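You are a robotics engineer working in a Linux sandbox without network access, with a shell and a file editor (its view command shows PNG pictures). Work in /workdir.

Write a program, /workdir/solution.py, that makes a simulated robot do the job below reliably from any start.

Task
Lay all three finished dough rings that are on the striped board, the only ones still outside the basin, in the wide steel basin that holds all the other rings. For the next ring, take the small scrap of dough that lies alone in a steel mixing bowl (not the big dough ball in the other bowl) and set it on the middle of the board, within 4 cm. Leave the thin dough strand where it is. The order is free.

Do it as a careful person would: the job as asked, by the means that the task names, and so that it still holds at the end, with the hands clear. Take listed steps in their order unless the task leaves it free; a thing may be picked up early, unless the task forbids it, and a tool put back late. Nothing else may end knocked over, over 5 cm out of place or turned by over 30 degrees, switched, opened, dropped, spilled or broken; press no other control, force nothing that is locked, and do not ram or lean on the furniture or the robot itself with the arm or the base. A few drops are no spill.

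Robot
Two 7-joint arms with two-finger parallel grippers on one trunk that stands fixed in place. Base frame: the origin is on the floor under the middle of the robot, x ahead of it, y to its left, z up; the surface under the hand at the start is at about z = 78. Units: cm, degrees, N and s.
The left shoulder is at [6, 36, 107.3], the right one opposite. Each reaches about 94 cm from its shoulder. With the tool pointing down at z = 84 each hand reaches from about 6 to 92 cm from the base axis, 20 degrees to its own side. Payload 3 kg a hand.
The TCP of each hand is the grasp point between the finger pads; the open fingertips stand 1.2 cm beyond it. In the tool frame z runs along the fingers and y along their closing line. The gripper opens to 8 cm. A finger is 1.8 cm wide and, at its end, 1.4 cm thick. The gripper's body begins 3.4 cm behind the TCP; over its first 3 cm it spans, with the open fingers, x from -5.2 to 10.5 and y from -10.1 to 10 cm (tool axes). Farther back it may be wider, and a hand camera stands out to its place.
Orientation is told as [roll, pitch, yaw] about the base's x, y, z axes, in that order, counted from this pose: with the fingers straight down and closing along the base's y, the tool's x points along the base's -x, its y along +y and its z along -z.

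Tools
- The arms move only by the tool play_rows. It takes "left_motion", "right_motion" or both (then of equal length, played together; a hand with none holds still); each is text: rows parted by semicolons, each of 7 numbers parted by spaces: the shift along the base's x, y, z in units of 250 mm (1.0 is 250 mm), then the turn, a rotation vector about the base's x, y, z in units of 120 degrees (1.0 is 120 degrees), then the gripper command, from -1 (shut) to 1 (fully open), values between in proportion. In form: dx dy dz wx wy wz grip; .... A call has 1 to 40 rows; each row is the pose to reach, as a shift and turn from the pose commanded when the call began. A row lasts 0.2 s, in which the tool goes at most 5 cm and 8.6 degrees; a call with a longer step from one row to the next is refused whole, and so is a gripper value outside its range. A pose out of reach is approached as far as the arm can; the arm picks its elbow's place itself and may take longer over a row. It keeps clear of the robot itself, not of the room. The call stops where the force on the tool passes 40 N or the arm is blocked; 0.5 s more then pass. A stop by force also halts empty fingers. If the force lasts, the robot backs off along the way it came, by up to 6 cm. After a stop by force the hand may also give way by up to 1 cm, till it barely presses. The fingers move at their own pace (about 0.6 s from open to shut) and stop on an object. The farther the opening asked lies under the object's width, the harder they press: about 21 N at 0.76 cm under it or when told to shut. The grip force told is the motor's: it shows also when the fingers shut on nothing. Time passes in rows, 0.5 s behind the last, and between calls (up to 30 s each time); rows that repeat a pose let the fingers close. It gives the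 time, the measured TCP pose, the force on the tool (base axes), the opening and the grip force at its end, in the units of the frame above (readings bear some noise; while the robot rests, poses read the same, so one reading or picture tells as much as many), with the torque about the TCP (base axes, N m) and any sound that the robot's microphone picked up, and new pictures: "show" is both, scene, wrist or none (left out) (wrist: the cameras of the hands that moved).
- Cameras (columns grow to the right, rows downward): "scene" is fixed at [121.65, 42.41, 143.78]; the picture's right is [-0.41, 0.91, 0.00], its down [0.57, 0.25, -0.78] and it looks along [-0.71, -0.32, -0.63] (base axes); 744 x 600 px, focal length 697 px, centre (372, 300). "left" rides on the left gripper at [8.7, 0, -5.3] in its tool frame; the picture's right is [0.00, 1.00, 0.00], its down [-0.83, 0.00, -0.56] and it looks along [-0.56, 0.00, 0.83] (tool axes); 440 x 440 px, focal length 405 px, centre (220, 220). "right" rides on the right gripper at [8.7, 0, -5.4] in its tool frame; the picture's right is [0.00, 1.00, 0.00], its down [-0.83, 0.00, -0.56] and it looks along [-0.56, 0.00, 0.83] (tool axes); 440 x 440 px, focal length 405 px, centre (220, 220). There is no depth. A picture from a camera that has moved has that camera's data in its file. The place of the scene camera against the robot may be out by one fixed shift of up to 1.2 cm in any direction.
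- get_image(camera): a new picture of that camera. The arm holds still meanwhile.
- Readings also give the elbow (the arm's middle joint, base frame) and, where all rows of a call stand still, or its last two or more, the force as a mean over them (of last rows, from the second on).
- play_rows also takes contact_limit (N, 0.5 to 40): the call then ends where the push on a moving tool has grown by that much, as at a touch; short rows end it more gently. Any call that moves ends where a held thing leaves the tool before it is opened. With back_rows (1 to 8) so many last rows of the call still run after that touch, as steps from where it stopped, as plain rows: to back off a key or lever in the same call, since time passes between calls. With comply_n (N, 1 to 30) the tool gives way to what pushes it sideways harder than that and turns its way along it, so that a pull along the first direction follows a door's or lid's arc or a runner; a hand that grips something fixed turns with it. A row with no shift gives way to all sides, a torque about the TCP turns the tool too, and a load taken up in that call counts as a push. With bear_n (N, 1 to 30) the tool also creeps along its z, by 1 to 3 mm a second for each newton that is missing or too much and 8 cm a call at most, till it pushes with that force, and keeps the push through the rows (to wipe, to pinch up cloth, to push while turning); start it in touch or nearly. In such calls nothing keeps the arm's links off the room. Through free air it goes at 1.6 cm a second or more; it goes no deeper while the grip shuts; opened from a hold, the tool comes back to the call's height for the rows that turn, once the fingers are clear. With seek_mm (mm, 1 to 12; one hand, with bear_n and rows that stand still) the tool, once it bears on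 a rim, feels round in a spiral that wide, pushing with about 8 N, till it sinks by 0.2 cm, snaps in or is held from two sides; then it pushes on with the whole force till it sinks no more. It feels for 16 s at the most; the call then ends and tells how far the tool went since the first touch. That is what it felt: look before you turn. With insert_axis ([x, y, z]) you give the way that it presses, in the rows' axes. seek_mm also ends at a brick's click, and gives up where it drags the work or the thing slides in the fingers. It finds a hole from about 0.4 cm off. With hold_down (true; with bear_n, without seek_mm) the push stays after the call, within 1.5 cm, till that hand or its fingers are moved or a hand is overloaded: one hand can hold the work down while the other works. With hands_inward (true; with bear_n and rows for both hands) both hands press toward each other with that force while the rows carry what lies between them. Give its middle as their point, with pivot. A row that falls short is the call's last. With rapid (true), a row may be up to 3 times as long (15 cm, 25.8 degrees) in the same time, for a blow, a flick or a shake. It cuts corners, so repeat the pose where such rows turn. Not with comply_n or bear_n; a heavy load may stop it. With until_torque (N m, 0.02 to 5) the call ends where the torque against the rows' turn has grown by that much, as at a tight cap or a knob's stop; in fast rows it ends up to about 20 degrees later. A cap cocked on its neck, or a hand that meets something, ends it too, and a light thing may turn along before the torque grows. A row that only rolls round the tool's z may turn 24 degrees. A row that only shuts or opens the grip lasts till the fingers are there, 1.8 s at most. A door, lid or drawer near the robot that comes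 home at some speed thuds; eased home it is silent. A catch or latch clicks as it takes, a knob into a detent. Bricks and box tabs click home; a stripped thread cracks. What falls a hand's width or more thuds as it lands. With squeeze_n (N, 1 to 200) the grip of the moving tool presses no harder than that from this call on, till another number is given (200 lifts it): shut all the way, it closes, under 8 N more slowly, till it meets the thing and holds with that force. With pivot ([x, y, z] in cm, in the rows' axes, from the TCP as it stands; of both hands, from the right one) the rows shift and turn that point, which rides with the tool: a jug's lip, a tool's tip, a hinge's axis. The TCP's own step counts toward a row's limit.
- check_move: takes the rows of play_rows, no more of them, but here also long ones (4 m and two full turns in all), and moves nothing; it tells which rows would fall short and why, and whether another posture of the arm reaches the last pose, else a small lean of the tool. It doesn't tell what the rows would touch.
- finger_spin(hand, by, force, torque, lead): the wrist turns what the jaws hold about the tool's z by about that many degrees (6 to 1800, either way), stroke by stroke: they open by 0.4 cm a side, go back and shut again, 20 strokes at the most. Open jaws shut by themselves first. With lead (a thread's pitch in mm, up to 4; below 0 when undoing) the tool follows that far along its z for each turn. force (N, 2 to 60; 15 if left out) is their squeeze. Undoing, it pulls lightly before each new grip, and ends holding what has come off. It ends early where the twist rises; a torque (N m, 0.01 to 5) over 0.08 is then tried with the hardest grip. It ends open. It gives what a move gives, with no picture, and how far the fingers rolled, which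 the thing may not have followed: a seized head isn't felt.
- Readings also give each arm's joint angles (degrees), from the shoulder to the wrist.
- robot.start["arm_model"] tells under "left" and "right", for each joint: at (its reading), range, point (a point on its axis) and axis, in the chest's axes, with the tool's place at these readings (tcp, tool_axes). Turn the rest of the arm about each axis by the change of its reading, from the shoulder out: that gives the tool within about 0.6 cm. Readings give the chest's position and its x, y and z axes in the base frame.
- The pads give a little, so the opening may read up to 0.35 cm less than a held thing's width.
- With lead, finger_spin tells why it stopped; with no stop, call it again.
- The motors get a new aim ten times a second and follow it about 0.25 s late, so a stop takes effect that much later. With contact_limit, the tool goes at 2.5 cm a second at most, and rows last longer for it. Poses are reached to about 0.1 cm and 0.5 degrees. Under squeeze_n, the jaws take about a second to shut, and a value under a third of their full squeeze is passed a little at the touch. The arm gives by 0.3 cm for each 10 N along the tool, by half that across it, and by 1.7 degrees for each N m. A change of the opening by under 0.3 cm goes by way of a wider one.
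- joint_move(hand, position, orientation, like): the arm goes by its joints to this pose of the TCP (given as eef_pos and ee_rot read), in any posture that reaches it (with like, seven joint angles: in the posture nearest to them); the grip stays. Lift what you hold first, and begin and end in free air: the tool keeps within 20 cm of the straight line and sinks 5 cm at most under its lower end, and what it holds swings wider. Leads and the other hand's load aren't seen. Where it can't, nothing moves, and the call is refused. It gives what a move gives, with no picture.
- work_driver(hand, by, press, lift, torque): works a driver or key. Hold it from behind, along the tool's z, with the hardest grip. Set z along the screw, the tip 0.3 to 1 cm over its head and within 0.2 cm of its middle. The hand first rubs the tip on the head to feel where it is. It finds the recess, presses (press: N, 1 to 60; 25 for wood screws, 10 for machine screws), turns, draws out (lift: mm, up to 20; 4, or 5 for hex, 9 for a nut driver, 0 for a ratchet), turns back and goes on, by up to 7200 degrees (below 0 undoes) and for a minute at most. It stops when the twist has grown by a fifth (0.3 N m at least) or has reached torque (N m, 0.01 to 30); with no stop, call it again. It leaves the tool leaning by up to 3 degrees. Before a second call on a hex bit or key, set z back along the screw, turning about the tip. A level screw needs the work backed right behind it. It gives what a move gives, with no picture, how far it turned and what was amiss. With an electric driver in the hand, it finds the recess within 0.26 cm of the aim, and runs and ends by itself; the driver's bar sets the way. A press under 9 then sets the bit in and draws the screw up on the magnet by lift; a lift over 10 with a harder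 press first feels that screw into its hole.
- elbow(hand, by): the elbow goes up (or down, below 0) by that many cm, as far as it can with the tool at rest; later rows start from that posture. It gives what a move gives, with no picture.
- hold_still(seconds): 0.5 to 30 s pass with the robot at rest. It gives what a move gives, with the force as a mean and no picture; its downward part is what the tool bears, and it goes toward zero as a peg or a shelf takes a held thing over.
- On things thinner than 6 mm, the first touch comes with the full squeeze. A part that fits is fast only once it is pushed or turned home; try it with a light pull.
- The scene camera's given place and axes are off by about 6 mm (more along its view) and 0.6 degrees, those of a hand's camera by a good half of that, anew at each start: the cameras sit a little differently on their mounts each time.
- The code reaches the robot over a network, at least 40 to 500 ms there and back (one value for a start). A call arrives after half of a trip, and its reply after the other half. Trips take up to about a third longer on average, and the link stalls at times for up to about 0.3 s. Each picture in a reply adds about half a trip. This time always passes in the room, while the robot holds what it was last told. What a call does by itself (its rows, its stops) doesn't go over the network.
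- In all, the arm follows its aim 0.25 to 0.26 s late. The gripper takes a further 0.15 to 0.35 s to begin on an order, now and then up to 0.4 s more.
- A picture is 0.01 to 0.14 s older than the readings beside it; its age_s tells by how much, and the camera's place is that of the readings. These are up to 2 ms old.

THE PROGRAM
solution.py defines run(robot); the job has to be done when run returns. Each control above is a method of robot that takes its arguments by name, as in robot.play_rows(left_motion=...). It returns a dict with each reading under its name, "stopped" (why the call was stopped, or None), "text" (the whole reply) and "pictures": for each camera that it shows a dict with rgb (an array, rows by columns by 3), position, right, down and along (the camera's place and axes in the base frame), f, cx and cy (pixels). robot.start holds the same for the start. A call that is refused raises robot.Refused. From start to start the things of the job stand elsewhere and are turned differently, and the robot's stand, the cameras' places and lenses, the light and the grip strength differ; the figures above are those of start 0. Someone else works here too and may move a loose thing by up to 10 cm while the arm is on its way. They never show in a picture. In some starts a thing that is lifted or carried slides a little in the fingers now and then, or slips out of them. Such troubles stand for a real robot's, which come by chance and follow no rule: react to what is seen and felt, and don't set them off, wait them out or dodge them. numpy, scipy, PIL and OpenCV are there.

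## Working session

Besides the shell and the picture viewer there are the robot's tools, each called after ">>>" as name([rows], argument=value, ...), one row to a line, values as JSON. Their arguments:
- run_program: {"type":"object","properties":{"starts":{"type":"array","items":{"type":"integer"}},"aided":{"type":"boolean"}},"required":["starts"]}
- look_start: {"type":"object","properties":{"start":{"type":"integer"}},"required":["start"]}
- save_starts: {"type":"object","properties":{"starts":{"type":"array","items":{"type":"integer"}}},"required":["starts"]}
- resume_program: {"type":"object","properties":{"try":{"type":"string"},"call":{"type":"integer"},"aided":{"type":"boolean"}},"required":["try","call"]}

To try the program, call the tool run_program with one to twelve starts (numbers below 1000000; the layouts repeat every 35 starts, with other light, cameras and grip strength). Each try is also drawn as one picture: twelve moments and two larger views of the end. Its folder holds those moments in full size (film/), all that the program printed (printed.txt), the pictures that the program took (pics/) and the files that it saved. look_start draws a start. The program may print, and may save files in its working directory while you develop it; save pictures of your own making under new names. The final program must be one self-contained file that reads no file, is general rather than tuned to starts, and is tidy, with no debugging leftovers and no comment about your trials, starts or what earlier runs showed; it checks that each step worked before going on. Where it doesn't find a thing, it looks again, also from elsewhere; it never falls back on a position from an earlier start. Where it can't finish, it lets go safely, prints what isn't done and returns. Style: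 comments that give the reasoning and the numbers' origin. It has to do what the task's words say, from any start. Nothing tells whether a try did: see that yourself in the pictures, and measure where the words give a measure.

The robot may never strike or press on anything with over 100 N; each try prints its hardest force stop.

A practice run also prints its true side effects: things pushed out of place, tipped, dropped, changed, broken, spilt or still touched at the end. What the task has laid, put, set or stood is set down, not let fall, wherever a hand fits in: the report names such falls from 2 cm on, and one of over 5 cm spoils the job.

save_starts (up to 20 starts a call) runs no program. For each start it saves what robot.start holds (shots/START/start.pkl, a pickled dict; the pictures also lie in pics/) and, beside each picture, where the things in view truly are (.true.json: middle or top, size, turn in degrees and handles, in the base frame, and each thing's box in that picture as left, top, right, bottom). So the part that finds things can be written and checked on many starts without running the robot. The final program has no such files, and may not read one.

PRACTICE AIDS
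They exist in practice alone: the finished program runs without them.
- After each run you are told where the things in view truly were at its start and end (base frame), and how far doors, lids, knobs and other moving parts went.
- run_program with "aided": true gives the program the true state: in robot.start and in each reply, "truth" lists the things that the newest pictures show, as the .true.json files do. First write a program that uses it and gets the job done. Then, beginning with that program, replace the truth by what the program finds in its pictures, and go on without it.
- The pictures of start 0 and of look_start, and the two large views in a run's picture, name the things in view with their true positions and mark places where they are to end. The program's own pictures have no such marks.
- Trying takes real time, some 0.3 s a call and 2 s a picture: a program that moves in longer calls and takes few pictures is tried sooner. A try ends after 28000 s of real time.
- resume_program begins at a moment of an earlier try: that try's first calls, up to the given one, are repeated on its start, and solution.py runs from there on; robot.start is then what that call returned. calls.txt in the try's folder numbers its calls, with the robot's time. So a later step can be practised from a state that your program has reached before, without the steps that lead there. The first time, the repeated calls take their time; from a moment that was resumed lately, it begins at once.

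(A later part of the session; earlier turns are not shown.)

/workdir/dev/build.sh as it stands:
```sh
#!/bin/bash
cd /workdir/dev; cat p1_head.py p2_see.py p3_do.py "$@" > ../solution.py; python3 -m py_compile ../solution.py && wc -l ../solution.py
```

```bash
cd /workdir/dev; ./build.sh; wc -l /workdir/solution.py; cat p1_head.py
```

```text
979 ../solution.py
979 /workdir/solution.py
"""Lay the three dough rings from the striped board in the basin with the other
rings, then set the dough scrap from its mixing bowl on the middle of the board.

Dough is plastic and gives way to about a newton. So the jaws are never shut on
it: they go to an opening a few millimetres under the width measured in the hand
camera, and pictures rather than forces tell whether a piece is held or laid.

Units are cm, degrees and N; places are in the base frame unless said otherwise.
"""
from dataclasses import dataclass

import cv2
import numpy as np
from scipy import ndimage, signal
from scipy.spatial.transform import Rotation

# ---------------------------------------------------------------- the things
# The table's height is the task's. It serves for looking only: every height
# that a grasp or a release depends on is found by touch.
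TABLE = 78.0
RING_COUNT = 3
MOVED = 14.0   # how far off a thing is looked for: moved by up to 10, first seen to within 4

# Sizes of the things, as measured on them.
BOARD_SIZE = (30.0, 21.0)
BOARD_TOP = TABLE + 1.6
RING_HEIGHT = 0.45   # the thickness of its strand; a ring is about 2.4 across
SCRAP_HEIGHT = 1.8   # the scrap is about 3.5 by 2.4

# A steel vessel's inside as (radius, height over the table): from the middle of
# its floor to the floor's edge, up the wall and out to the edge of the rim.
BASIN = ((0, 0.4), (15.5, 0.4), (18.0, 7.9), (19.5, 7.9))
BOWL = ((0, 0.4), (5.8, 0.4), (8.6, 2.2), (10.5, 5.1), (11.8, 7.5), (12.3, 8.2), (13.5, 8.2))

# ----------------------------------------------------------------- the robot
SIDES = {"left": 1, "right": -1}   # the sign of y on each arm's side
SHOULDER = np.array([6.0, 36.0])
TIP = 1.2                # the fingertips stand this far beyond the TCP
FINGER_WIDTH = 1.8
FINGER_THICKNESS = 1.4
TOOL_DOWN = Rotation.from_euler("y", 180, degrees=True)   # the tool's axes at ee_rot 0

# The parts of a hand that come lowest after the fingers, in the tool's axes: the
# underside of its body, the box in front of that, and the camera. The points lie
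# about a rim's width apart, so that no rim passes between them.
HAND = np.array([(x, y, -3.5) for x in (-1.8, 0, 1.8) for y in np.linspace(-10.1, 10.1, 17)]
                + [(x, y, -3.5) for x in (-5.2, -4.0, -2.9) for y in (-2.3, 0, 2.3)]
                + [(x, y, -4.9) for x in np.linspace(2.8, 10.5, 8) for y in (-2.2, 0, 2.2)])
SIGHT = np.linspace((8.7, 0, -5.3), (3.0, 0, -0.5), 8)   # from the camera towards the fingertips

# Places for the fingertips, given for the left arm and mirrored for the right.
CLEAR = TABLE + 10.5     # 2.3 over the highest rim: for close looks and for carrying
PARKED = (28.0, 60.0, TABLE + 39)   # out of the way of the other arm and of the cameras
VIEWPOINTS = [(x, y, TABLE + 41) for x, y in ((36, 25), (36, 50), (54, 20), (24, 22))]
```

```bash
cd /workdir/dev; cat p2_see.py
```

```text
# ==================================================================== seeing
def level_grid(centre, half, step, z):
    """Points of a level square; the array's rows run along x, its columns along y."""
    ticks = np.arange(-round(half / step), round(half / step) + 1) * step
    x, y = np.meshgrid(centre[0] + ticks, centre[1] + ticks, indexing="ij")
    return np.dstack([x, y, np.full_like(x, z)])


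def distance(a, b):
    """Level distance between points, or between arrays of them."""
    return np.linalg.norm(np.asarray(a)[..., :2] - np.asarray(b)[..., :2], axis=-1)


class Camera:
    """What is learnt about one camera: its colour cast and its mounting error."""

    # Colours are judged by log(R/G), "red", and log(G/B), "yellow", which shade
    # and exposure leave alone. The tablecloth is the colour reference.
    CLOTH = np.array([0.06, 0.62])

    def __init__(self):
        self.cast = np.zeros(2)
        self.shift = np.zeros(3)   # true minus given place, in the camera's own axes
        self.calibrated = False

    def tones(self, rgb):
        """Per pixel: log brightness, and (red, yellow) without the cast."""
        # The blur calms the grain and the 6 keeps the ratios of dark pixels tame.
        logs = np.log(cv2.GaussianBlur(rgb.astype(np.float32), (0, 0), 0.7) + 6)
        return logs.mean(axis=2), (-np.diff(logs, axis=2) - self.cast).astype(np.float32)

    def learn_cast(self, rgb):
        """Take the cast from the cloth, the commonest colour of a wide view."""
        offsets = self.tones(rgb)[1].reshape(-1, 2) - self.CLOTH
        near = np.all(np.abs(offsets) < (0.13, 0.22), axis=1)
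        if near.mean() > 0.05:
            self.cast = self.cast + np.median(offsets[near], axis=0)


class View:
    """One picture, sorted into materials, with the geometry to measure in it."""

    def __init__(self, picture, camera, hand=None):
        self.axes = np.array([picture["right"], picture["down"], picture["along"]], float)
        self.origin = np.array(picture["position"], float) + camera.shift @ self.axes
        self.focal = picture["f"]
        self.middle = np.array([picture["cx"], picture["cy"]]) - 0.5
        self.hand = hand

        rgb = picture["rgb"]
        self.brightness, colour = camera.tones(rgb)
        self.red, self.yellow = red, yellow = colour[..., 0], colour[..., 1]
        # Yellow is about 0 on steel, under 0.6 on wood, 0.45 to 0.85 on the cloth
        # and over 1 on dough; red is under 0.15 on the cloth and over 0.17 on wood.
        # Where green is burnt out, dough reads paler than it is.
        self.dough = (yellow > np.where(rgb[..., 1] > 235, 0.7, 0.95)) & (red < 0.3)
        self.wood = (red > 0.17) & (yellow > 0.08) & ~self.dough
        self.cloth = (red < 0.15) & (yellow > 0.3) & ~self.dough
        self.steel = (yellow < 0.25) & ~self.wood
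        self.seen = np.ones(red.shape, np.uint8)
        if hand is not None:
            self._hide_fingers()

    def admit_paler_dough(self, region, threshold):
        """Blur and glare make dough paler; where no cloth is behind it, less yellow will do."""
        self.dough |= region & (self.yellow > threshold) & (self.red < 0.3)

    def _hide_fingers(self):
        """Mark the pixels that the hand's own fingers cover."""
        inner = self.hand.opening / 2
        for side in (-1, 1):
            # A finger, with a small margin; towards its root it spreads outwards.
            corners = [(x, side * (inner + y), z) for x in (-1.0, 1.0)
                       for y, z in ((0, TIP + 0.1), (1.6, TIP + 0.1), (0, -3.0), (4.0, -3.0))]
            outline = self.pixels(self.hand.to_base(corners)).round().astype(np.int32)
            cv2.fillConvexPoly(self.seen, cv2.convexHull(outline), 0)

    def pixels(self, points):
        """Column and row of points; those behind the camera go off the picture."""
        local = (np.asarray(points, float) - self.origin) @ self.axes.T
        place = self.middle + self.focal * local[..., :2] / np.maximum(local[..., 2:], 0.1)
        return np.where(local[..., 2:] > 0.1, np.clip(place, -9999, 9999), -9999)

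    def sample(self, image, points):
        """An image's values at a 2-D array of points; 0 outside the picture."""
        return cv2.remap(image.astype(np.float32), self.pixels(points).astype(np.float32),
                         None, cv2.INTER_LINEAR)

    def evidence(self, material, against, points):
        """+1 where the points show one material, -1 where the other, 0 otherwise."""
        return self.sample((material.astype(np.float32) - against) * self.seen, points)

    def crossing(self, points, z):
        """Where the lines of sight to the points pass the height z."""
        rays = np.asarray(points, float) - self.origin
        return self.origin + rays * (z - self.origin[2]) / rays[..., 2:]

    def ground(self, z):
        """Per pixel, the point at the height z that it looks at."""
        rows, columns = np.indices(self.seen.shape)
        rays = np.dstack([columns - self.middle[0], rows - self.middle[1], np.full(rows.shape, self.focal)])
        return self.crossing(self.origin + rays @ self.axes, z)

    def dough_between_fingers(self):
        """Share of the gap between the fingertips that shows dough."""
        half = self.hand.opening / 2 - 0.1
        x, y = np.meshgrid(np.linspace(-1.1, 1.1, 20), np.linspace(-half, half, 30))
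        gap = np.dstack([x, y, np.full_like(x, TIP - 0.3)])
        return float(self.sample(self.dough, self.hand.to_base(gap)).mean())


def find_camera_shift(view):
    """The mounting error of a hand camera, from the pads in its own picture.

    The face of a pad is a black rectangle, with a pale metal strip on its outer
    side and the pale finger behind it. The shift that puts the most contrast on
    these edges makes the camera true where it matters: at the fingertips.
    """
    # Pairs of (dark, pale) points 0.05 cm either side of an edge, given as the
    # distance from the gripping face and the tool's z.
    face, outer, front, back, gap = 0.85, 0.98, 1.0, -0.47, 0.05
    pairs = [((outer - gap, z), (outer + gap, z)) for z in np.linspace(-0.3, 0.8, 6)]
    pairs += [((y, front - gap), (y, front + gap)) for y in np.linspace(0.2, 0.8, 4)]
    pairs += [((y, back + gap), (y, back - gap)) for y in (0.7, 0.85)]

    marks = view.hand.to_base([(face, side * (view.hand.opening / 2 + y), z)
                               for side in (-1, 1) for pair in pairs for y, z in pair])

    def contrast(shifts):
        values = view.sample(view.brightness, marks[None] - (shifts @ view.axes)[:, None])
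        return np.clip(values[:, 1::2] - values[:, ::2], -0.3, 1.0).mean(axis=1)

    # A coarse search over four times the stated error, then a fine one round its best.
    best = np.zeros(3)
    for spans, steps in (((1.0, 1.0, 2.1), (0.07, 0.07, 0.15)), ((0.12, 0.12, 0.3), (0.015, 0.015, 0.05))):
        ticks = [np.arange(-span, span + step / 2, step) for span, step in zip(spans, steps)]
        shifts = best + np.stack(np.meshgrid(*ticks), axis=-1).reshape(-1, 3)
        scores = contrast(shifts)
        # The edges are blurred, so the score has a flat top: take its middle.
        top = shifts[scores > scores.max() - 0.02]
        best = top[np.linalg.norm(top - shifts[scores.argmax()], axis=1) < 0.4].mean(axis=0)
    return best if scores.max() > 0.3 else None


@dataclass(eq=False)
class Vessel:
    profile: tuple       # BASIN or BOWL
    centre: np.ndarray
    fit: float           # how well a rim was seen there, 0 to 1
    dough: float         # cm2 of dough seen on its floor

    @property
    def radius(self):
        return self.profile[-1][0]

    @property
    def rim(self):
        return TABLE + self.profile[-1][1]

    def height(self, points):
        """Height of the steel, or beside it the table, under the points."""
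        radii, heights = zip(*self.profile)
        return TABLE + np.interp(distance(points, self.centre), radii, heights, right=0)

    def clearance(self, points):
        """Distance of points from the steel; below 0 by their depth for those in or under it."""
        outline = np.array(self.profile + ((self.radius, 0),))
        section = np.stack([distance(points, self.centre), points[..., 2] - TABLE], axis=-1)
        gaps = []
        for start, end in zip(outline, outline[1:]):
            edge = end - start
            along = np.clip((section - start) @ edge / (edge @ edge), 0, 1)
            gaps.append(np.linalg.norm(section - start - along[..., None] * edge, axis=-1))
        # The last edge, from the rim down to the table, is no way out for a hand inside.
        return np.where(points[..., 2] < self.height(points), -np.min(gaps[:-1], axis=0), np.min(gaps, axis=0))

    def find_again(self, view):
        """This vessel as the view shows it, or None."""
        # It is known to be there, so a rim that is half hidden by the arm will do.
        found = [vessel for vessel in find_vessels(view, self.profile, self.centre, MOVED, 0.125, 0.2)
                 if distance(vessel.centre, self.centre) < MOVED]
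        return max(found, key=lambda vessel: vessel.fit, default=None)


def find_vessels(view, profile, around, half, step, least_fit=0.4):
    """Vessels of one size: circles at rim height with steel inside and none outside."""
    radius, depth = profile[-1]
    band = 1.3   # the width of a rim
    reach = distance(level_grid((0, 0), radius + band, step, 0), (0, 0))
    kernel = (np.abs(reach - radius) < band) * np.clip((radius - reach) / step, -1, 1)
    # The rim is rolled, so its outline lies a little under its top.
    points = level_grid(around, half + radius + band, step, TABLE + depth - 0.3)
    match = signal.fftconvolve(view.evidence(view.steel, ~view.steel, points), kernel, "same")
    shown = signal.fftconvolve(view.sample(view.seen, points), np.abs(kernel), "same")
    # The added fifth of a circle keeps a short arc from passing for a rim.
    fit = match / (shown + 0.2 * np.abs(kernel).sum())
    peaks = (fit == ndimage.maximum_filter(fit, int(radius / step))) & (fit > least_fit)
    vessels = []
    for centre, quality in zip(points[peaks][:, :2], fit[peaks]):
        floor = level_grid(centre, profile[1][0], 0.2, TABLE + 1.0)
        inside = ((distance(floor, centre) < profile[1][0])
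                  & (distance(view.crossing(floor, TABLE + depth), centre) < radius - band))
        dough = view.sample(view.dough, floor)[inside].sum() * 0.2 ** 2
        vessels.append(Vessel(profile, centre, float(quality), float(dough)))
    return vessels


@dataclass(eq=False)
class Board:
    centre: np.ndarray
    yaw: float           # direction of its long side
    fit: float           # share of it that was seen as wood

    def covers(self, points, inset=0.0):
        """Whether the points lie over the board, at least so far from its edge."""
        cos, sin = np.cos(np.radians(self.yaw)), np.sin(np.radians(self.yaw))
        local = (np.asarray(points)[..., :2] - self.centre) @ [[cos, -sin], [sin, cos]]
        return np.all(np.abs(local) <= np.array(BOARD_SIZE) / 2 - inset, axis=-1)

    def find_again(self, view):
        """This board as the view shows it, or None."""
        return find_board([view], self.centre, MOVED, 0.25)


def find_board(views, around, half, step):
    """The rectangle that covers the most wood and the least cloth, or None."""
    corner = np.hypot(*BOARD_SIZE) / 2
    points = level_grid(around, half + corner, step, BOARD_TOP)
    evidence = sum(view.evidence(view.wood, view.cloth, points) for view in views)
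    patch = level_grid((0, 0), corner, step, 0)
    best = None
    for yaw in range(0, 180, 3):
        kernel = Board(np.zeros(2), yaw, 0).covers(patch).astype(np.float32)
        fit = signal.fftconvolve(evidence, kernel / kernel.sum(), "same")
        if best is None or fit.max() > best.fit:
            best = Board(points[fit > fit.max() - 0.003][:, :2].mean(axis=0), yaw, float(fit.max()))
    return best if best.fit > 0.3 else None


class Piece:
    """A piece of dough, as the points that it covers at half its height."""

    STEP = 0.05   # the points' spacing: about two pixels at the fingertips

    def __init__(self, points, holed, cut):
        self.points = points[:, :2]
        self.holed = holed
        self.cut = cut   # part of it may lie outside the picture or behind a finger
        self.area = len(points) * self.STEP ** 2
        angles = np.radians(np.arange(0, 180, 10))
        directions = np.column_stack([np.cos(angles), np.sin(angles)])
        middles, widths = np.transpose([self.span(direction) for direction in directions])
        self.width, self.mean_width, self.length = widths.min(), widths.mean(), widths.max()
        # The point midway between the outline's extremes, in all directions at once.
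        self.centre = np.linalg.lstsq(directions, middles, rcond=None)[0]

    def span(self, direction):
        """The middle and the width of the piece along a level direction."""
        spread = self.points @ direction[:2]
        return (spread.min() + spread.max()) / 2, spread.max() - spread.min() + self.STEP

    def is_ring(self):
        # A ring covers about 3 cm2. One that was pressed flat may show no hole, but
        # it is still two strands thick; the loose strand is one thick and twice as long.
        stout = self.holed or (self.width > 0.9 and self.area > 0.7 * self.length)
        return not self.cut and stout and 1.8 < self.length < 4.2 and 1.5 < self.area < (5.5 if self.holed else 4.6)

    def is_scrap(self):
        # The scrap covers 5 to 8 cm2, the big ball about ten times that.
        return not self.cut and not self.holed and self.length < 6.5 and 4.0 <= self.area < 16


def find_pieces(view, around, half, z):
    """The pieces of dough near a place, their middles taken to be at the height z."""
    step = Piece.STEP
    points = level_grid(around, half, step, z)
    dough = ndimage.binary_opening(view.sample(view.dough, points) > 0.5, np.ones((3, 3)))
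    edge = ~ndimage.binary_erosion(view.sample(view.seen, points) > 0.99, iterations=2)
    blobs, _ = ndimage.label(dough)
    pieces = []
    for number, box in enumerate(ndimage.find_objects(blobs), start=1):
        blob = blobs[box] == number
        if blob.sum() * step ** 2 < 0.5:
            continue
        # A ring's hole is about 1.6 cm2; smaller gaps are creases or glints.
        gaps, count = ndimage.label(ndimage.binary_fill_holes(blob) & ~blob)
        holes = [gaps == i for i in range(1, count + 1) if 0.4 < (gaps == i).sum() * step ** 2 < 3.0]
        parts = [blob]
        if holes and blob.sum() * step ** 2 > 5.0:
            # Rings that touch other dough are told apart by their holes.
            parts = [blob & (ndimage.distance_transform_edt(~hole) * step < RING_HEIGHT + 0.1)
                     for hole in holes]
        pieces += [Piece(points[box][part], bool(holes), edge[box][part].any()) for part in parts]
    return pieces


def dough_points(view, around, half, z, step=0.1):
    """All the points near a place that show dough."""
    points = level_grid(around, half, step, z)
    return points[ndimage.binary_opening(view.sample(view.dough, points) > 0.5)][:, :2]


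@dataclass
class HandPose:
    position: np.ndarray
    axes: np.ndarray     # the tool's x, y and z as columns
    opening: float

    def to_base(self, points):
        return self.position + np.asarray(points, float) @ self.axes.T
```

```bash
cd /workdir/dev; sed -n 1,330p p3_do.py
```

```text
# ==================================================================== moving
class Trouble(Exception):
    """A step did not work; the text says why."""


def attitude(yaw=0.0, lean=0.0):
    """The tool pointing down, turned by yaw, its camera's side raised by lean."""
    return Rotation.from_euler("yz", [lean, yaw], degrees=True) * TOOL_DOWN


class Arm:
    """One arm. Its moves aim the point midway between the fingertips."""

    def __init__(self, robot, side, readings):
        self.robot = robot
        self.side = side
        self.mirror = np.array([1, SIDES[side], 1])
        self.readings = readings   # shared by both arms and kept up to date
        self.opening = min(readings[f"{side}_opening"], 8.0)   # as commanded

    @property
    def rotation(self):
        return Rotation.from_euler("xyz", self.readings[f"{self.side}_ee_rot"], degrees=True) * TOOL_DOWN

    @property
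    def pose(self):
        return HandPose(np.array(self.readings[f"{self.side}_eef_pos"]), self.rotation.as_matrix(),
                        self.readings[f"{self.side}_opening"])

    @property
    def tips(self):
        return self.pose.to_base((0, 0, TIP))

    def _way_to(self, tips, rotation):
        """The TCP's shift and the rotation vector from the measured pose to another."""
        return (np.asarray(tips) - rotation.apply((0, 0, TIP)) - self.pose.position,
                (rotation * self.rotation.inv()).as_rotvec(degrees=True))

    def _rows(self, shares, shift=(0, 0, 0), turn=(0, 0, 0)):
        """The motion argument for rows at these shares of a shift and a turn."""
        whole = np.concatenate([np.divide(shift, 25), np.divide(turn, 120)])
        rows = (" ".join(f"{value:.5f}" for value in (*share * whole, self.opening / 4 - 1))
                for share in shares[:40])
        return {f"{self.side}_motion": "; ".join(rows)}

    def _play(self, rows, **options):
        """Play rows; returns why they were stopped, or an empty text."""
        self.readings.update(self.robot.play_rows(**rows, **options))
        return self.readings["stopped"] or ""

    def can_reach(self, tips, rotation):
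        reply = self.robot.check_move(**self._rows([1], *self._way_to(tips, rotation)))
        return f"{self.side} hand would fall short" not in reply

    def move(self, tips, rotation=None, step=4.0, within=0.5, **options):
        """Go there straight, easing in and out, and correct what is left over."""
        rotation = self.rotation if rotation is None else rotation
        for moves_left in range(4, -1, -1):
            shift, turn = self._way_to(tips, rotation)
            if np.linalg.norm(shift) < within and np.linalg.norm(turn) < 2:
                return
            if moves_left:
                # The eased ramp is 1.5 times as steep in its middle as on average.
                count = int(np.ceil(1.5 * max(np.linalg.norm(shift) / step, np.linalg.norm(turn) / 8)))
                ramp = np.arange(1, count + 1) / count
                stopped = self._play(self._rows(ramp ** 2 * (3 - 2 * ramp), shift, turn), **options)
                # Whether a light piece has really left the jaws is for the pictures to say.
                if stopped and "left the tool" not in stopped:
                    raise Trouble(f"the {self.side} hand met something on its way")
        if np.linalg.norm(shift) > 1.0 or np.linalg.norm(turn) > 5:
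            raise Trouble(f"the {self.side} hand could not get to its place")

    def rise_to(self, z, step=4.0):
        if self.tips[2] < z:
            self.move((*self.tips[:2], z), step=step)

    def back_off(self, length):
        """Draw back gently along the fingers, which keeps what they left in the camera's view."""
        self.move(self.tips - self.rotation.apply((0, 0, length)), step=0.5)

    def lower_to(self, tips):
        """Go down among the things, stopping at a light touch."""
        self.move(tips, step=1.0, within=0.2, contact_limit=4)

    def touch(self, z):
        """Feel down to a surface expected at this height, and stand a hair over it."""
        for _ in range(3):
            # The arm follows 0.25 s late: in rows of 0.15 cm it overruns a touch
            # by under 0.2 cm, which its own give turns into a few newtons.
            drop = max(self.tips[2] - z + 1.0, 0.3)
            count = int(np.ceil(drop / 0.15))
            stopped = self._play(self._rows(np.arange(1, count + 1) / count, (0, 0, -drop)), contact_limit=2)
            if "as much as was asked" in stopped:
                break
        contact = self.tips[2]
        # Jaws that scrape as they move would trip the force stop.
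        for _ in range(8):
            self._play(self._rows([1], (0, 0, 0.04)))
            if self.tips[2] > contact + 0.03:
                break
        if abs(contact - z) > 0.9:
            raise Trouble("the fingertips did not find the surface at its height")

    def grip(self, opening):
        """Set the jaws to an opening, and wait for them: they may start 0.75 s late."""
        self.opening = float(np.clip(opening, 0, 8))
        for _ in range(4):
            self._play(self._rows([0, 0, 0]))
            if abs(self.pose.opening - self.opening) < 0.08:
                break


# =================================================================== the job
@dataclass(frozen=True)
class Kind:
    """How one kind of piece is known and gripped."""
    name: str
    test: object        # tells whether a Piece is of this kind
    height: float
    squeeze: float      # how far under its width the jaws close
    lengthwise: bool    # gripped across its widest rather than its narrowest


# A ring bends like a hoop and needs 0.25 of squeeze to be lifted; gripped across
# its widest it only gets rounder. The solid scrap is narrowed by about a tenth,
# and doesn't turn in jaws that close on its two long sides.
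RING = Kind("ring", Piece.is_ring, RING_HEIGHT, 0.35, True)
SCRAP = Kind("scrap", Piece.is_scrap, SCRAP_HEIGHT, 0.3, False)

PLAY = 1.6   # the open jaws are this much wider than the piece between them


@dataclass(eq=False)
class Stance:
    """How the hand stands on a surface to take or leave a piece."""
    place: np.ndarray
    surface: float
    yaw: float
    lean: float

    @property
    def rotation(self):
        return attitude(self.yaw, self.lean)

    @property
    def closing(self):
        return self.rotation.apply((0, 1, 0))

    def tips(self, over=0.0):
        """Where the fingertips are when their lowest edge is this far over the surface."""
        # Of leaning fingertips only the low side gets down to a ring, so that side is aimed.
        aside = attitude(self.yaw).apply((0.5 if self.lean else 0, 0, 0))
        raised = FINGER_WIDTH / 2 * np.sin(np.radians(self.lean))
        return np.array([*self.place, self.surface + raised + over]) + aside


def hand_points(opening):
    """The points of a hand that must keep off the vessels, in the tool's axes."""
    # The fingers count from a little above their tips, which are meant to touch.
    fingers = [(x * FINGER_WIDTH / 2, y * (opening / 2 + FINGER_THICKNESS), TIP - 1.0)
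               for x in (-1, 1) for y in (-1, 1)]
    return np.vstack([HAND, fingers])


def room_from(points, stance, opening, length):
    """Level distance of the nearest point from the open fingers and a piece between them."""
    x, y, _ = stance.closing
    local = np.abs((points - stance.place) @ [[y, x], [-x, y]])
    outside = np.maximum(local - (length / 2, opening / 2 + FINGER_THICKNESS), 0)
    return np.linalg.norm(outside, axis=1).min(initial=np.inf)


class Job:
    def __init__(self, robot):
        self.robot = robot
        self.readings = dict(robot.start)
        self.arms = [Arm(robot, side, self.readings) for side in SIDES]
        self.cameras = {name: Camera() for name in ("scene", *SIDES)}
        self.board = self.basin = None
        self.vessels = []
        self.from_scene = {}   # where the scene camera saw a thing when it was last measured
        self.blocked = []      # stances in which the hand did not get down to a piece
        self.grips = 0         # grips made since a piece was last laid
        self.heap = None       # the dough first seen in the basin, from the basin's middle
        self.rings_laid = 0

    # ------------------------------------------------------------- looking
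    def picture(self, name):
        self.readings.update(self.robot.get_image(camera=name))
        return self.readings["pictures"][name]

    def look(self, arm=None, wide=False):
        """A View from an arm's camera or, without one, from the scene camera.

        A wide view shows plenty of cloth, so it also serves to learn the camera.
        """
        name = arm.side if arm else "scene"
        picture, camera = self.picture(name), self.cameras[name]
        if wide:
            camera.learn_cast(picture["rgb"])
        if arm is None:
            return View(picture, camera)
        if wide and not camera.calibrated:
            shift = find_camera_shift(View(picture, camera, arm.pose))
            if shift is not None:
                camera.shift, camera.calibrated = shift, True
        view = View(picture, camera, arm.pose)
        if self.board:
            view.admit_paler_dough(self.board.covers(view.ground(BOARD_TOP), inset=1.0), 0.72)
        for vessel in self.vessels:
            view.admit_paler_dough(distance(view.ground(vessel.rim), vessel.centre) < vessel.radius - 2, 0.55)
        return view

    def overlook(self, arm, place, height):
        """A view centred on a place, with the fingertips this high over the table."""
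        arm.rise_to(CLEAR)
        # The camera is 8.7 behind and 6.5 over the fingertips and looks 34 degrees ahead.
        ahead = (height + 6.5) * np.tan(np.radians(34)) - 8.7
        arm.move((place[0] - ahead, place[1], TABLE + height), attitude())
        return self.look(arm)

    def survey(self):
        """Find the board and the vessels, from further viewpoints if need be."""
        views = []
        for viewpoint in VIEWPOINTS:
            for arm in self.arms:
                arm.grip(4.0)   # so that both pads are in the picture
                arm.move(viewpoint * arm.mirror, attitude())
            views += [self.look(arm, wide=True) for arm in self.arms]
            # The scene camera sees most but is the least exact, so its view comes last.
            self.take_stock(views + [self.look(wide=True)])
            if self.board and self.basin and self.bowls():
                break

    def take_stock(self, views):
        """Make one list of the things from all the views."""
        ahead, half = (55.0, 0.0), 70.0   # all of the table that the arms can reach
        self.board = find_board(views, ahead, half, 0.5) or self.board
        sightings = [vessel for view in views for profile in (BASIN, BOWL)
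                     for vessel in find_vessels(view, profile, ahead, half, 0.5)]
        self.vessels = []
        for best in sorted(sightings, key=lambda vessel: -vessel.fit):
            # Vessels can't overlap: a poorer circle across a better one is a mirage.
            if all(distance(best.centre, other.centre) > best.radius + other.radius - 5
                   for other in self.vessels):
                same = [vessel for vessel in sightings
                        if vessel.profile is best.profile and distance(vessel.centre, best.centre) < 5]
                self.vessels.append(Vessel(best.profile, same[0].centre, best.fit,
                                           max(vessel.dough for vessel in same)))
        # The rings' basin shows over 50 cm2 of dough from above; an empty one shows none.
        basins = [vessel for vessel in self.vessels if vessel.profile is BASIN and vessel.dough > 10]
        self.basin = max(basins, key=lambda vessel: vessel.dough, default=self.basin)
        if self.basin and not basins:
            self.vessels.append(self.basin)

    def bowls(self):
        """The bowls that may hold the scrap, those that seem to first."""
        return sorted((vessel for vessel in self.vessels if vessel.profile is BOWL and vessel.dough < 16),
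                      key=lambda vessel: (vessel.dough < 2, -vessel.fit))

    def measure(self, arm, thing):
        """Look down on the board or a vessel and note where it is now; returns the view."""
        # High enough for the whole outline to be in the picture.
        height = 32 if thing is self.board else 2 * thing.radius
        for aside in ((0, 0), (0, 0), (-8, 0), (0, 8), (0, -8)):
            view = self.overlook(arm, thing.centre + aside, height)
            found = thing.find_again(view)
            if found:
                moved = distance(found.centre, thing.centre)
                vars(thing).update(vars(found))
                # What was not where expected is looked at once more, squarely.
                if moved < 1.5:
                    self.from_scene[thing] = thing.find_again(self.look())
                    return view
        raise Trouble("the board or a vessel is no longer to be seen")

    def has_moved(self, thing):
        """Whether the scene camera sees the thing elsewhere than when it was measured."""
        then, now = self.from_scene.get(thing), thing.find_again(self.look())
        return not (then and now) or distance(then.centre, now.centre) > 2.5

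    def surface(self, place):
        """Height of whatever a piece at this place lies on."""
        if self.board.covers(place):
            return BOARD_TOP
        return max([TABLE] + [float(vessel.height(place)) for vessel in self.vessels])

    def pieces(self, view, kind, around, half):
        """The pieces of one kind that the view shows, each at the height of its own surface."""
        found = []
        for level in (BOARD_TOP, TABLE + 0.2):   # the latter between the cloth and a steel floor
            found += [piece for piece in find_pieces(view, around, half, level + kind.height / 2)
                      if kind.test(piece) and abs(self.surface(piece.centre) - level) < 0.7]
        return found

    def loose_pieces(self, view, kind, around, half):
        """The pieces on the board or the cloth: not those in a vessel, nor their mirror images."""
        return [piece for piece in self.pieces(view, kind, around, half)
                if all(distance(view.crossing((*piece.centre, TABLE), vessel.rim), vessel.centre) > vessel.radius
                       for vessel in self.vessels)]

    # ------------------------------------------------------------ planning
    def take_arm(self, *places):
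        """The arm that reaches all the places most easily; the other one is parked."""
        arm, other = sorted(self.arms, key=lambda arm: distance(places, SHOULDER * arm.mirror[:2]).max())
        self.park(other)
        return arm

    def park(self, arm):
        if distance(arm.tips, PARKED * arm.mirror) > 1:
            arm.rise_to(CLEAR + 10)
            arm.move(PARKED * arm.mirror, attitude())

    def stance(self, place, yaw, lean):
        return Stance(place, self.surface(place), yaw, lean)

    def room_from_steel(self, stance, tool_points):
        """How near to a vessel these points of the tool come in a stance."""
        points = stance.tips() + stance.rotation.apply(tool_points - (0, 0, TIP))
        return min((vessel.clearance(points).min() for vessel in self.vessels), default=np.inf)

    def plan_grasp(self, arm, view, piece, kind):
        """The stance that grips the piece best with room for the hand."""
        z = self.surface(piece.centre)
        # The fingers must miss other dough and, from the cloth, the edge of the board.
        others = dough_points(view, piece.centre, 6, z + RING_HEIGHT / 2)
        others = others[distance(others, piece.centre) > piece.length / 2 + 0.3]
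        if z < BOARD_TOP:
```

```bash
cd /workdir/dev; sed -n 331,700p p3_do.py
```

```text
            around = level_grid(piece.centre, 6, 0.25, z)[..., :2]
            others = np.vstack([others, around[self.board.covers(around)]])
        options = []
        for yaw in range(-170, 171, 10):
            across, width = (piece.span(axis)[1] for axis in attitude(yaw).apply(np.eye(3)[:2]))
            askew = (piece.length - width if kind.lengthwise
                     else (piece.length - across + width - piece.width) / 2)
            # Leaning lets the hand reach a piece that lies near a vessel's wall.
            for lean in (0, 15, 30):
                stance = self.stance(piece.centre, yaw, lean)
                steel = self.room_from_steel(stance, hand_points(width + PLAY))
                hidden = max(-self.room_from_steel(stance, SIGHT), 0)
                dough = room_from(others, stance, width + PLAY, FINGER_WIDTH)
                repeats = sum(distance(old.place, piece.centre) < 2 and abs(old.yaw - yaw) < 25
                              and old.lean == lean for old in self.blocked)
                # The hand only just fits in the bowl, closer than its wall is known.
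                # The costs are weighed against a centimetre of unwanted width.
                if steel > -0.6:
                    cost = (askew + 0.001 * abs(yaw) + 0.02 * lean + 0.4 * repeats + hidden
                            + 3 * max(0.5 - dough, 0) + 0.2 * max(1.5 - steel, 0) + 4 * max(-0.25 - steel, 0))
                    options.append((cost, stance))
        for _, stance in sorted(options, key=lambda option: option[0])[:20]:
            if arm.can_reach(stance.tips(), stance.rotation):
                return stance
        raise Trouble(f"the hand has no room to grip the {kind.name}")

    def plan_spot(self, view, arm, target, lean):
        """The stance on the free spot nearest to the middle of the basin or the board."""
        # The board's middle is asked for within 4 cm; in the basin any spot will do.
        radius = 2.0 if target is self.board else 7.0
        spots = level_grid(target.centre, radius, 0.5, 0)[..., :2].reshape(-1, 2)
        spots = spots[distance(spots, target.centre) <= radius]
        others = dough_points(view, target.centre, radius + 4, self.surface(target.centre) + RING_HEIGHT / 2)
        opening = arm.opening + PLAY

        def cost(stance):
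            room = min(self.room_from_steel(stance, hand_points(opening)),
                       room_from(others, stance, opening, 3.5))
            return 20 * max(0.6 - room, 0) + distance(stance.place, target.centre)

        return min((self.stance(spot, 0, lean) for spot in spots), key=cost)

    # ------------------------------------------------------------ handling
    def piece_under(self, arm, stance, kind):
        """The piece at a stance's place, as the hand sees it from close by."""
        # Seen so much aslant, its outline tells where it is but hardly what it is.
        found = [piece for piece in find_pieces(self.look(arm), stance.place, 4, stance.surface + kind.height / 2)
                 if distance(piece.centre, stance.place) < 1.2]
        if not found:
            raise Trouble(f"the {kind.name} is not under the hand")
        return max(found, key=lambda piece: piece.area)

    def lies_at(self, view, stance, kind):
        """Whether a view from a few centimetres off shows dough lying at a stance's place."""
        points = dough_points(view, stance.place, 1.3, stance.surface + kind.height / 2)
        return len(points) * 0.1 ** 2 > 1.2   # a ring covers about twice that

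    def approach(self, arm, piece, kind, stance):
        """Bring the open fingers down on either side of a piece."""
        arm.grip(piece.span(stance.closing)[1] + PLAY)
        arm.move((*stance.place, CLEAR), stance.rotation)
        # A last look from just over it, so that no fingertip lands on dough that was moved.
        arm.lower_to(stance.tips(over=kind.height + 1.3))
        stance.place = self.piece_under(arm, stance, kind).centre
        arm.lower_to(stance.tips(over=kind.height + 0.5))
        arm.touch(stance.tips()[2])

    def pick(self, arm, seen, kind):
        """Grip a piece that was seen from afar and lift it; returns the stance that it was taken in."""
        arm.rise_to(CLEAR)
        arm.move((*seen.centre, CLEAR), attitude())
        view = self.look(arm)
        near = [piece for piece in self.pieces(view, kind, seen.centre, 6) if distance(piece.centre, seen.centre) < 2]
        if not near:
            raise Trouble(f"the {kind.name} is not where it was seen")
        piece = min(near, key=lambda piece: distance(piece.centre, seen.centre))
        stance = self.plan_grasp(arm, view, piece, kind)
        try:
            self.approach(arm, piece, kind, stance)
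        except Trouble:
            self.blocked.append(stance)
            raise

        # Between the pads its width is measured to about a millimetre.
        middle, width = self.piece_under(arm, stance, kind).span(stance.closing)
        arm.move(arm.tips + stance.closing * (middle - arm.tips @ stance.closing), step=0.2, within=0.1)
        # An oval held by its ends swings and falls out. Bending leaves a ring's mean
        # width as it is, so pressed back to that it is round again.
        width = min(width, piece.mean_width + 0.15)
        # A lump that lies on its side looks wider than it is: each new grip closes farther.
        arm.grip(width - kind.squeeze - 0.07 * min(self.grips, 4))
        self.grips += 1

        # From here the camera sees past what the fingers hold to where it lay.
        arm.back_off(kind.height + 3.0)
        view = self.look(arm)
        if view.dough_between_fingers() < 0.15 or self.lies_at(view, stance, kind):
            raise Trouble(f"the {kind.name} did not come up with the hand")
        return stance

    def carry(self, arm, target, lean):
        """Bring the held piece over the basin or the board; returns the stance to lay it in."""
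        # It is carried just over the rims, so that a slip is no long fall.
        arm.rise_to(CLEAR, step=2.0)
        arm.move((*target.centre, CLEAR), attitude())
        if self.has_moved(target):
            self.measure(arm, target)
            arm.move((*target.centre, CLEAR), attitude())
        return self.plan_spot(self.look(arm), arm, target, lean)

    def set_down(self, arm, stance):
        """Lower the held piece till it rests on the surface."""
        arm.rise_to(CLEAR, step=2.0)
        arm.move((*stance.place, CLEAR), stance.rotation)
        arm.lower_to(stance.tips(over=1.2))
        # It was gripped with the fingertips down on its surface, so it rests on
        # this one when they touch.
        arm.touch(stance.tips()[2])

    def let_go(self, arm, stance, kind):
        """Release the piece that was set down and see that it stays there."""
        if self.look(arm).dough_between_fingers() < 0.12:
            raise Trouble(f"the {kind.name} slipped out on the way")
        for _ in range(2):
            arm.grip(arm.opening + PLAY)
            arm.back_off(kind.height + 2.5)
            if self.lies_at(self.look(arm), stance, kind):
                return
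            # It clings to a finger: down again, to wipe it off on the surface.
            arm.lower_to(stance.tips(over=1.2))
            arm.touch(stance.tips()[2])
            arm.move(arm.tips + (-FINGER_WIDTH / 2, 0, 0), step=0.2, within=0.2)
        raise Trouble(f"the {kind.name} did not stay where it was put")

    def transfer(self, piece, kind, target):
        """Take a piece to the basin or the board."""
        arm = self.take_arm(piece.centre, target.centre)
        origin = self.pick(arm, piece, kind)
        try:
            stance = self.carry(arm, target, origin.lean)
            self.set_down(arm, stance)
        except Trouble:
            # Rather than let it fall, put it back where it came from.
            self.set_down(arm, origin)
            self.let_go(arm, origin, kind)
            raise
        self.let_go(arm, stance, kind)
        self.grips = 0

    def withdraw(self):
        """After a failed step: open a hand that is still down among the things, and raise it."""
        for arm in self.arms:
            if arm.tips[2] < CLEAR - 1:
                arm.grip(max(arm.opening, 4.0))
                arm.rise_to(CLEAR, step=1.0)

    def clear_hands(self):
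        self.withdraw()
        for arm in self.arms:
            self.park(arm)

    # ------------------------------------------------------------ the steps
    def search(self, kind, start, end):
        """A piece that has left its place: look along its way, then to either side."""
        way = (end - start) / max(distance(start, end), 1)
        aside = 20 * np.array([-way[1], way[0]])
        for place in ((start + end) / 2, start + aside, start - aside, end + aside, end - aside):
            try:
                view = self.overlook(self.take_arm(place), place, 30)
            except Trouble:
                continue
            pieces = self.loose_pieces(view, kind, place, 20)
            if pieces:
                return min(pieces, key=lambda piece: distance(piece.centre, start))
        return None

    def rings_added(self, arm):
        """How many rings lie where the basin's floor was bare at first."""
        rings = self.pieces(self.measure(arm, self.basin), RING, self.basin.centre, 15)
        # An old ring's middle is within 0.8 of its own dough, give or take the basin's place.
        return sum(distance(self.heap, ring.centre - self.basin.centre).min(initial=np.inf) > 1.6 for ring in rings)

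    def next_ring(self):
        """A ring that is still outside the basin, or None."""
        arm = self.take_arm(self.board.centre, self.basin.centre)
        if self.basin not in self.from_scene:
            view, middle = self.measure(arm, self.basin), self.basin.centre
            if self.heap is None:
                self.heap = dough_points(view, middle, 18, self.surface(middle)) - middle
        rings = self.loose_pieces(self.measure(arm, self.board), RING, self.board.centre, 24)
        if self.rings_laid >= RING_COUNT:
            return next((ring for ring in rings if ring.holed), None)
        if rings:
            # The one nearest to the basin first, so that none is carried over another.
            return min(rings, key=lambda ring: (not ring.holed, distance(ring.centre, self.basin.centre)))
        # One is missing: it may have left the fingers over the basin, or else before it.
        if self.rings_added(arm) >= RING_COUNT:
            self.rings_laid = RING_COUNT
            return None
        return self.search(RING, self.board.centre, self.basin.centre)

    def lay_a_ring(self):
        """One round of the first part; returns True once nothing is left to do."""
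        ring = self.next_ring()
        if ring is None:
            return True
        self.transfer(ring, RING, self.basin)
        self.rings_laid += 1
        return False

    def find_scrap(self):
        """The scrap: on the board, in its bowl, or dropped between them."""
        bowls = self.bowls()
        arm = self.take_arm(self.board.centre, *[bowl.centre for bowl in bowls[:1]])
        pieces = self.loose_pieces(self.measure(arm, self.board), SCRAP, self.board.centre, 16)
        pieces = [piece for piece in pieces if self.board.covers(piece.centre)]
        for bowl in bowls:
            if not pieces:
                view = self.measure(self.take_arm(self.board.centre, bowl.centre), bowl)
                pieces = self.pieces(view, SCRAP, bowl.centre, 9) if bowl.dough < 16 else []
        if pieces:
            return max(pieces, key=lambda piece: piece.area)
        return self.search(SCRAP, bowls[0].centre, self.board.centre) if bowls else None

    def set_the_scrap(self):
        """One round of the second part; returns True once nothing is left to do."""
        scrap = self.find_scrap()
        if scrap is None:
            raise Trouble("the scrap is not to be seen")
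        # The task allows 4 cm; the rest is left for the errors of this measurement.
        if distance(scrap.centre, self.board.centre) < 2.7:
            return True
        self.transfer(scrap, SCRAP, self.board)
        return False

    def repeat(self, step, rounds):
        """Repeat a step till it finds its work done; returns the last trouble if it never does."""
        self.grips, troubles = 0, []
        for _ in range(rounds):
            try:
                if step():
                    return None
            except Trouble as error:
                troubles.append(str(error))
                self.withdraw()
                # Trouble that keeps coming may be due to a thing that was moved unseen.
                if len(troubles) % 3 == 0:
                    self.clear_hands()
                    self.survey()
        return troubles[-1] if troubles else "it was not seen to be finished"

    def do(self):
        """Do the job; returns what is not done."""
        self.survey()
        if self.board is None:
            return ["the rings and the scrap: the board was not found"]
        undone = []
        # Each piece has a round and a few to spare; a last round finds the work done.
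        trouble = self.repeat(self.lay_a_ring, 13) if self.basin else "the basin was not found"
        if trouble or self.rings_laid < RING_COUNT:
            undone.append(f"the rings: {self.rings_laid} of {RING_COUNT} were set down in the basin; "
                          + (trouble or "no other is to be seen outside it"))
        trouble = self.repeat(self.set_the_scrap, 8)
        if trouble:
            undone.append(f"the scrap: {trouble}")
        return undone


def run(robot):
    job = Job(robot)
    try:
        undone = job.do()
    except (Trouble, robot.Refused) as error:
        undone = [f"the rest of the job: {error}"]
    try:
        job.clear_hands()
    except (Trouble, robot.Refused) as error:
        undone.append(f"clearing the hands: {error}")
    for part in undone:
        print("Not done:", part)
    if not undone:
        print("Done: three rings laid in the basin, and the scrap set on the middle of the board.")
```

```bash
cd /workdir; python3 -m pyflakes solution.py 2>&1 | head; python3 -c "import ast;ast.parse(open('solution.py').read());print('ok')"; awk 'length>118' solution.py | wc -l; grep -n -i -E "trial|start [0-9]|earlier|debug|open\(|truth" solution.py; cp solution.py dev/clean_v1.py
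```

```text
python3.13: No module named pyflakes
ok
0
474:        """Set the jaws to an opening, and wait for them: they may start 0.75 s late."""
```

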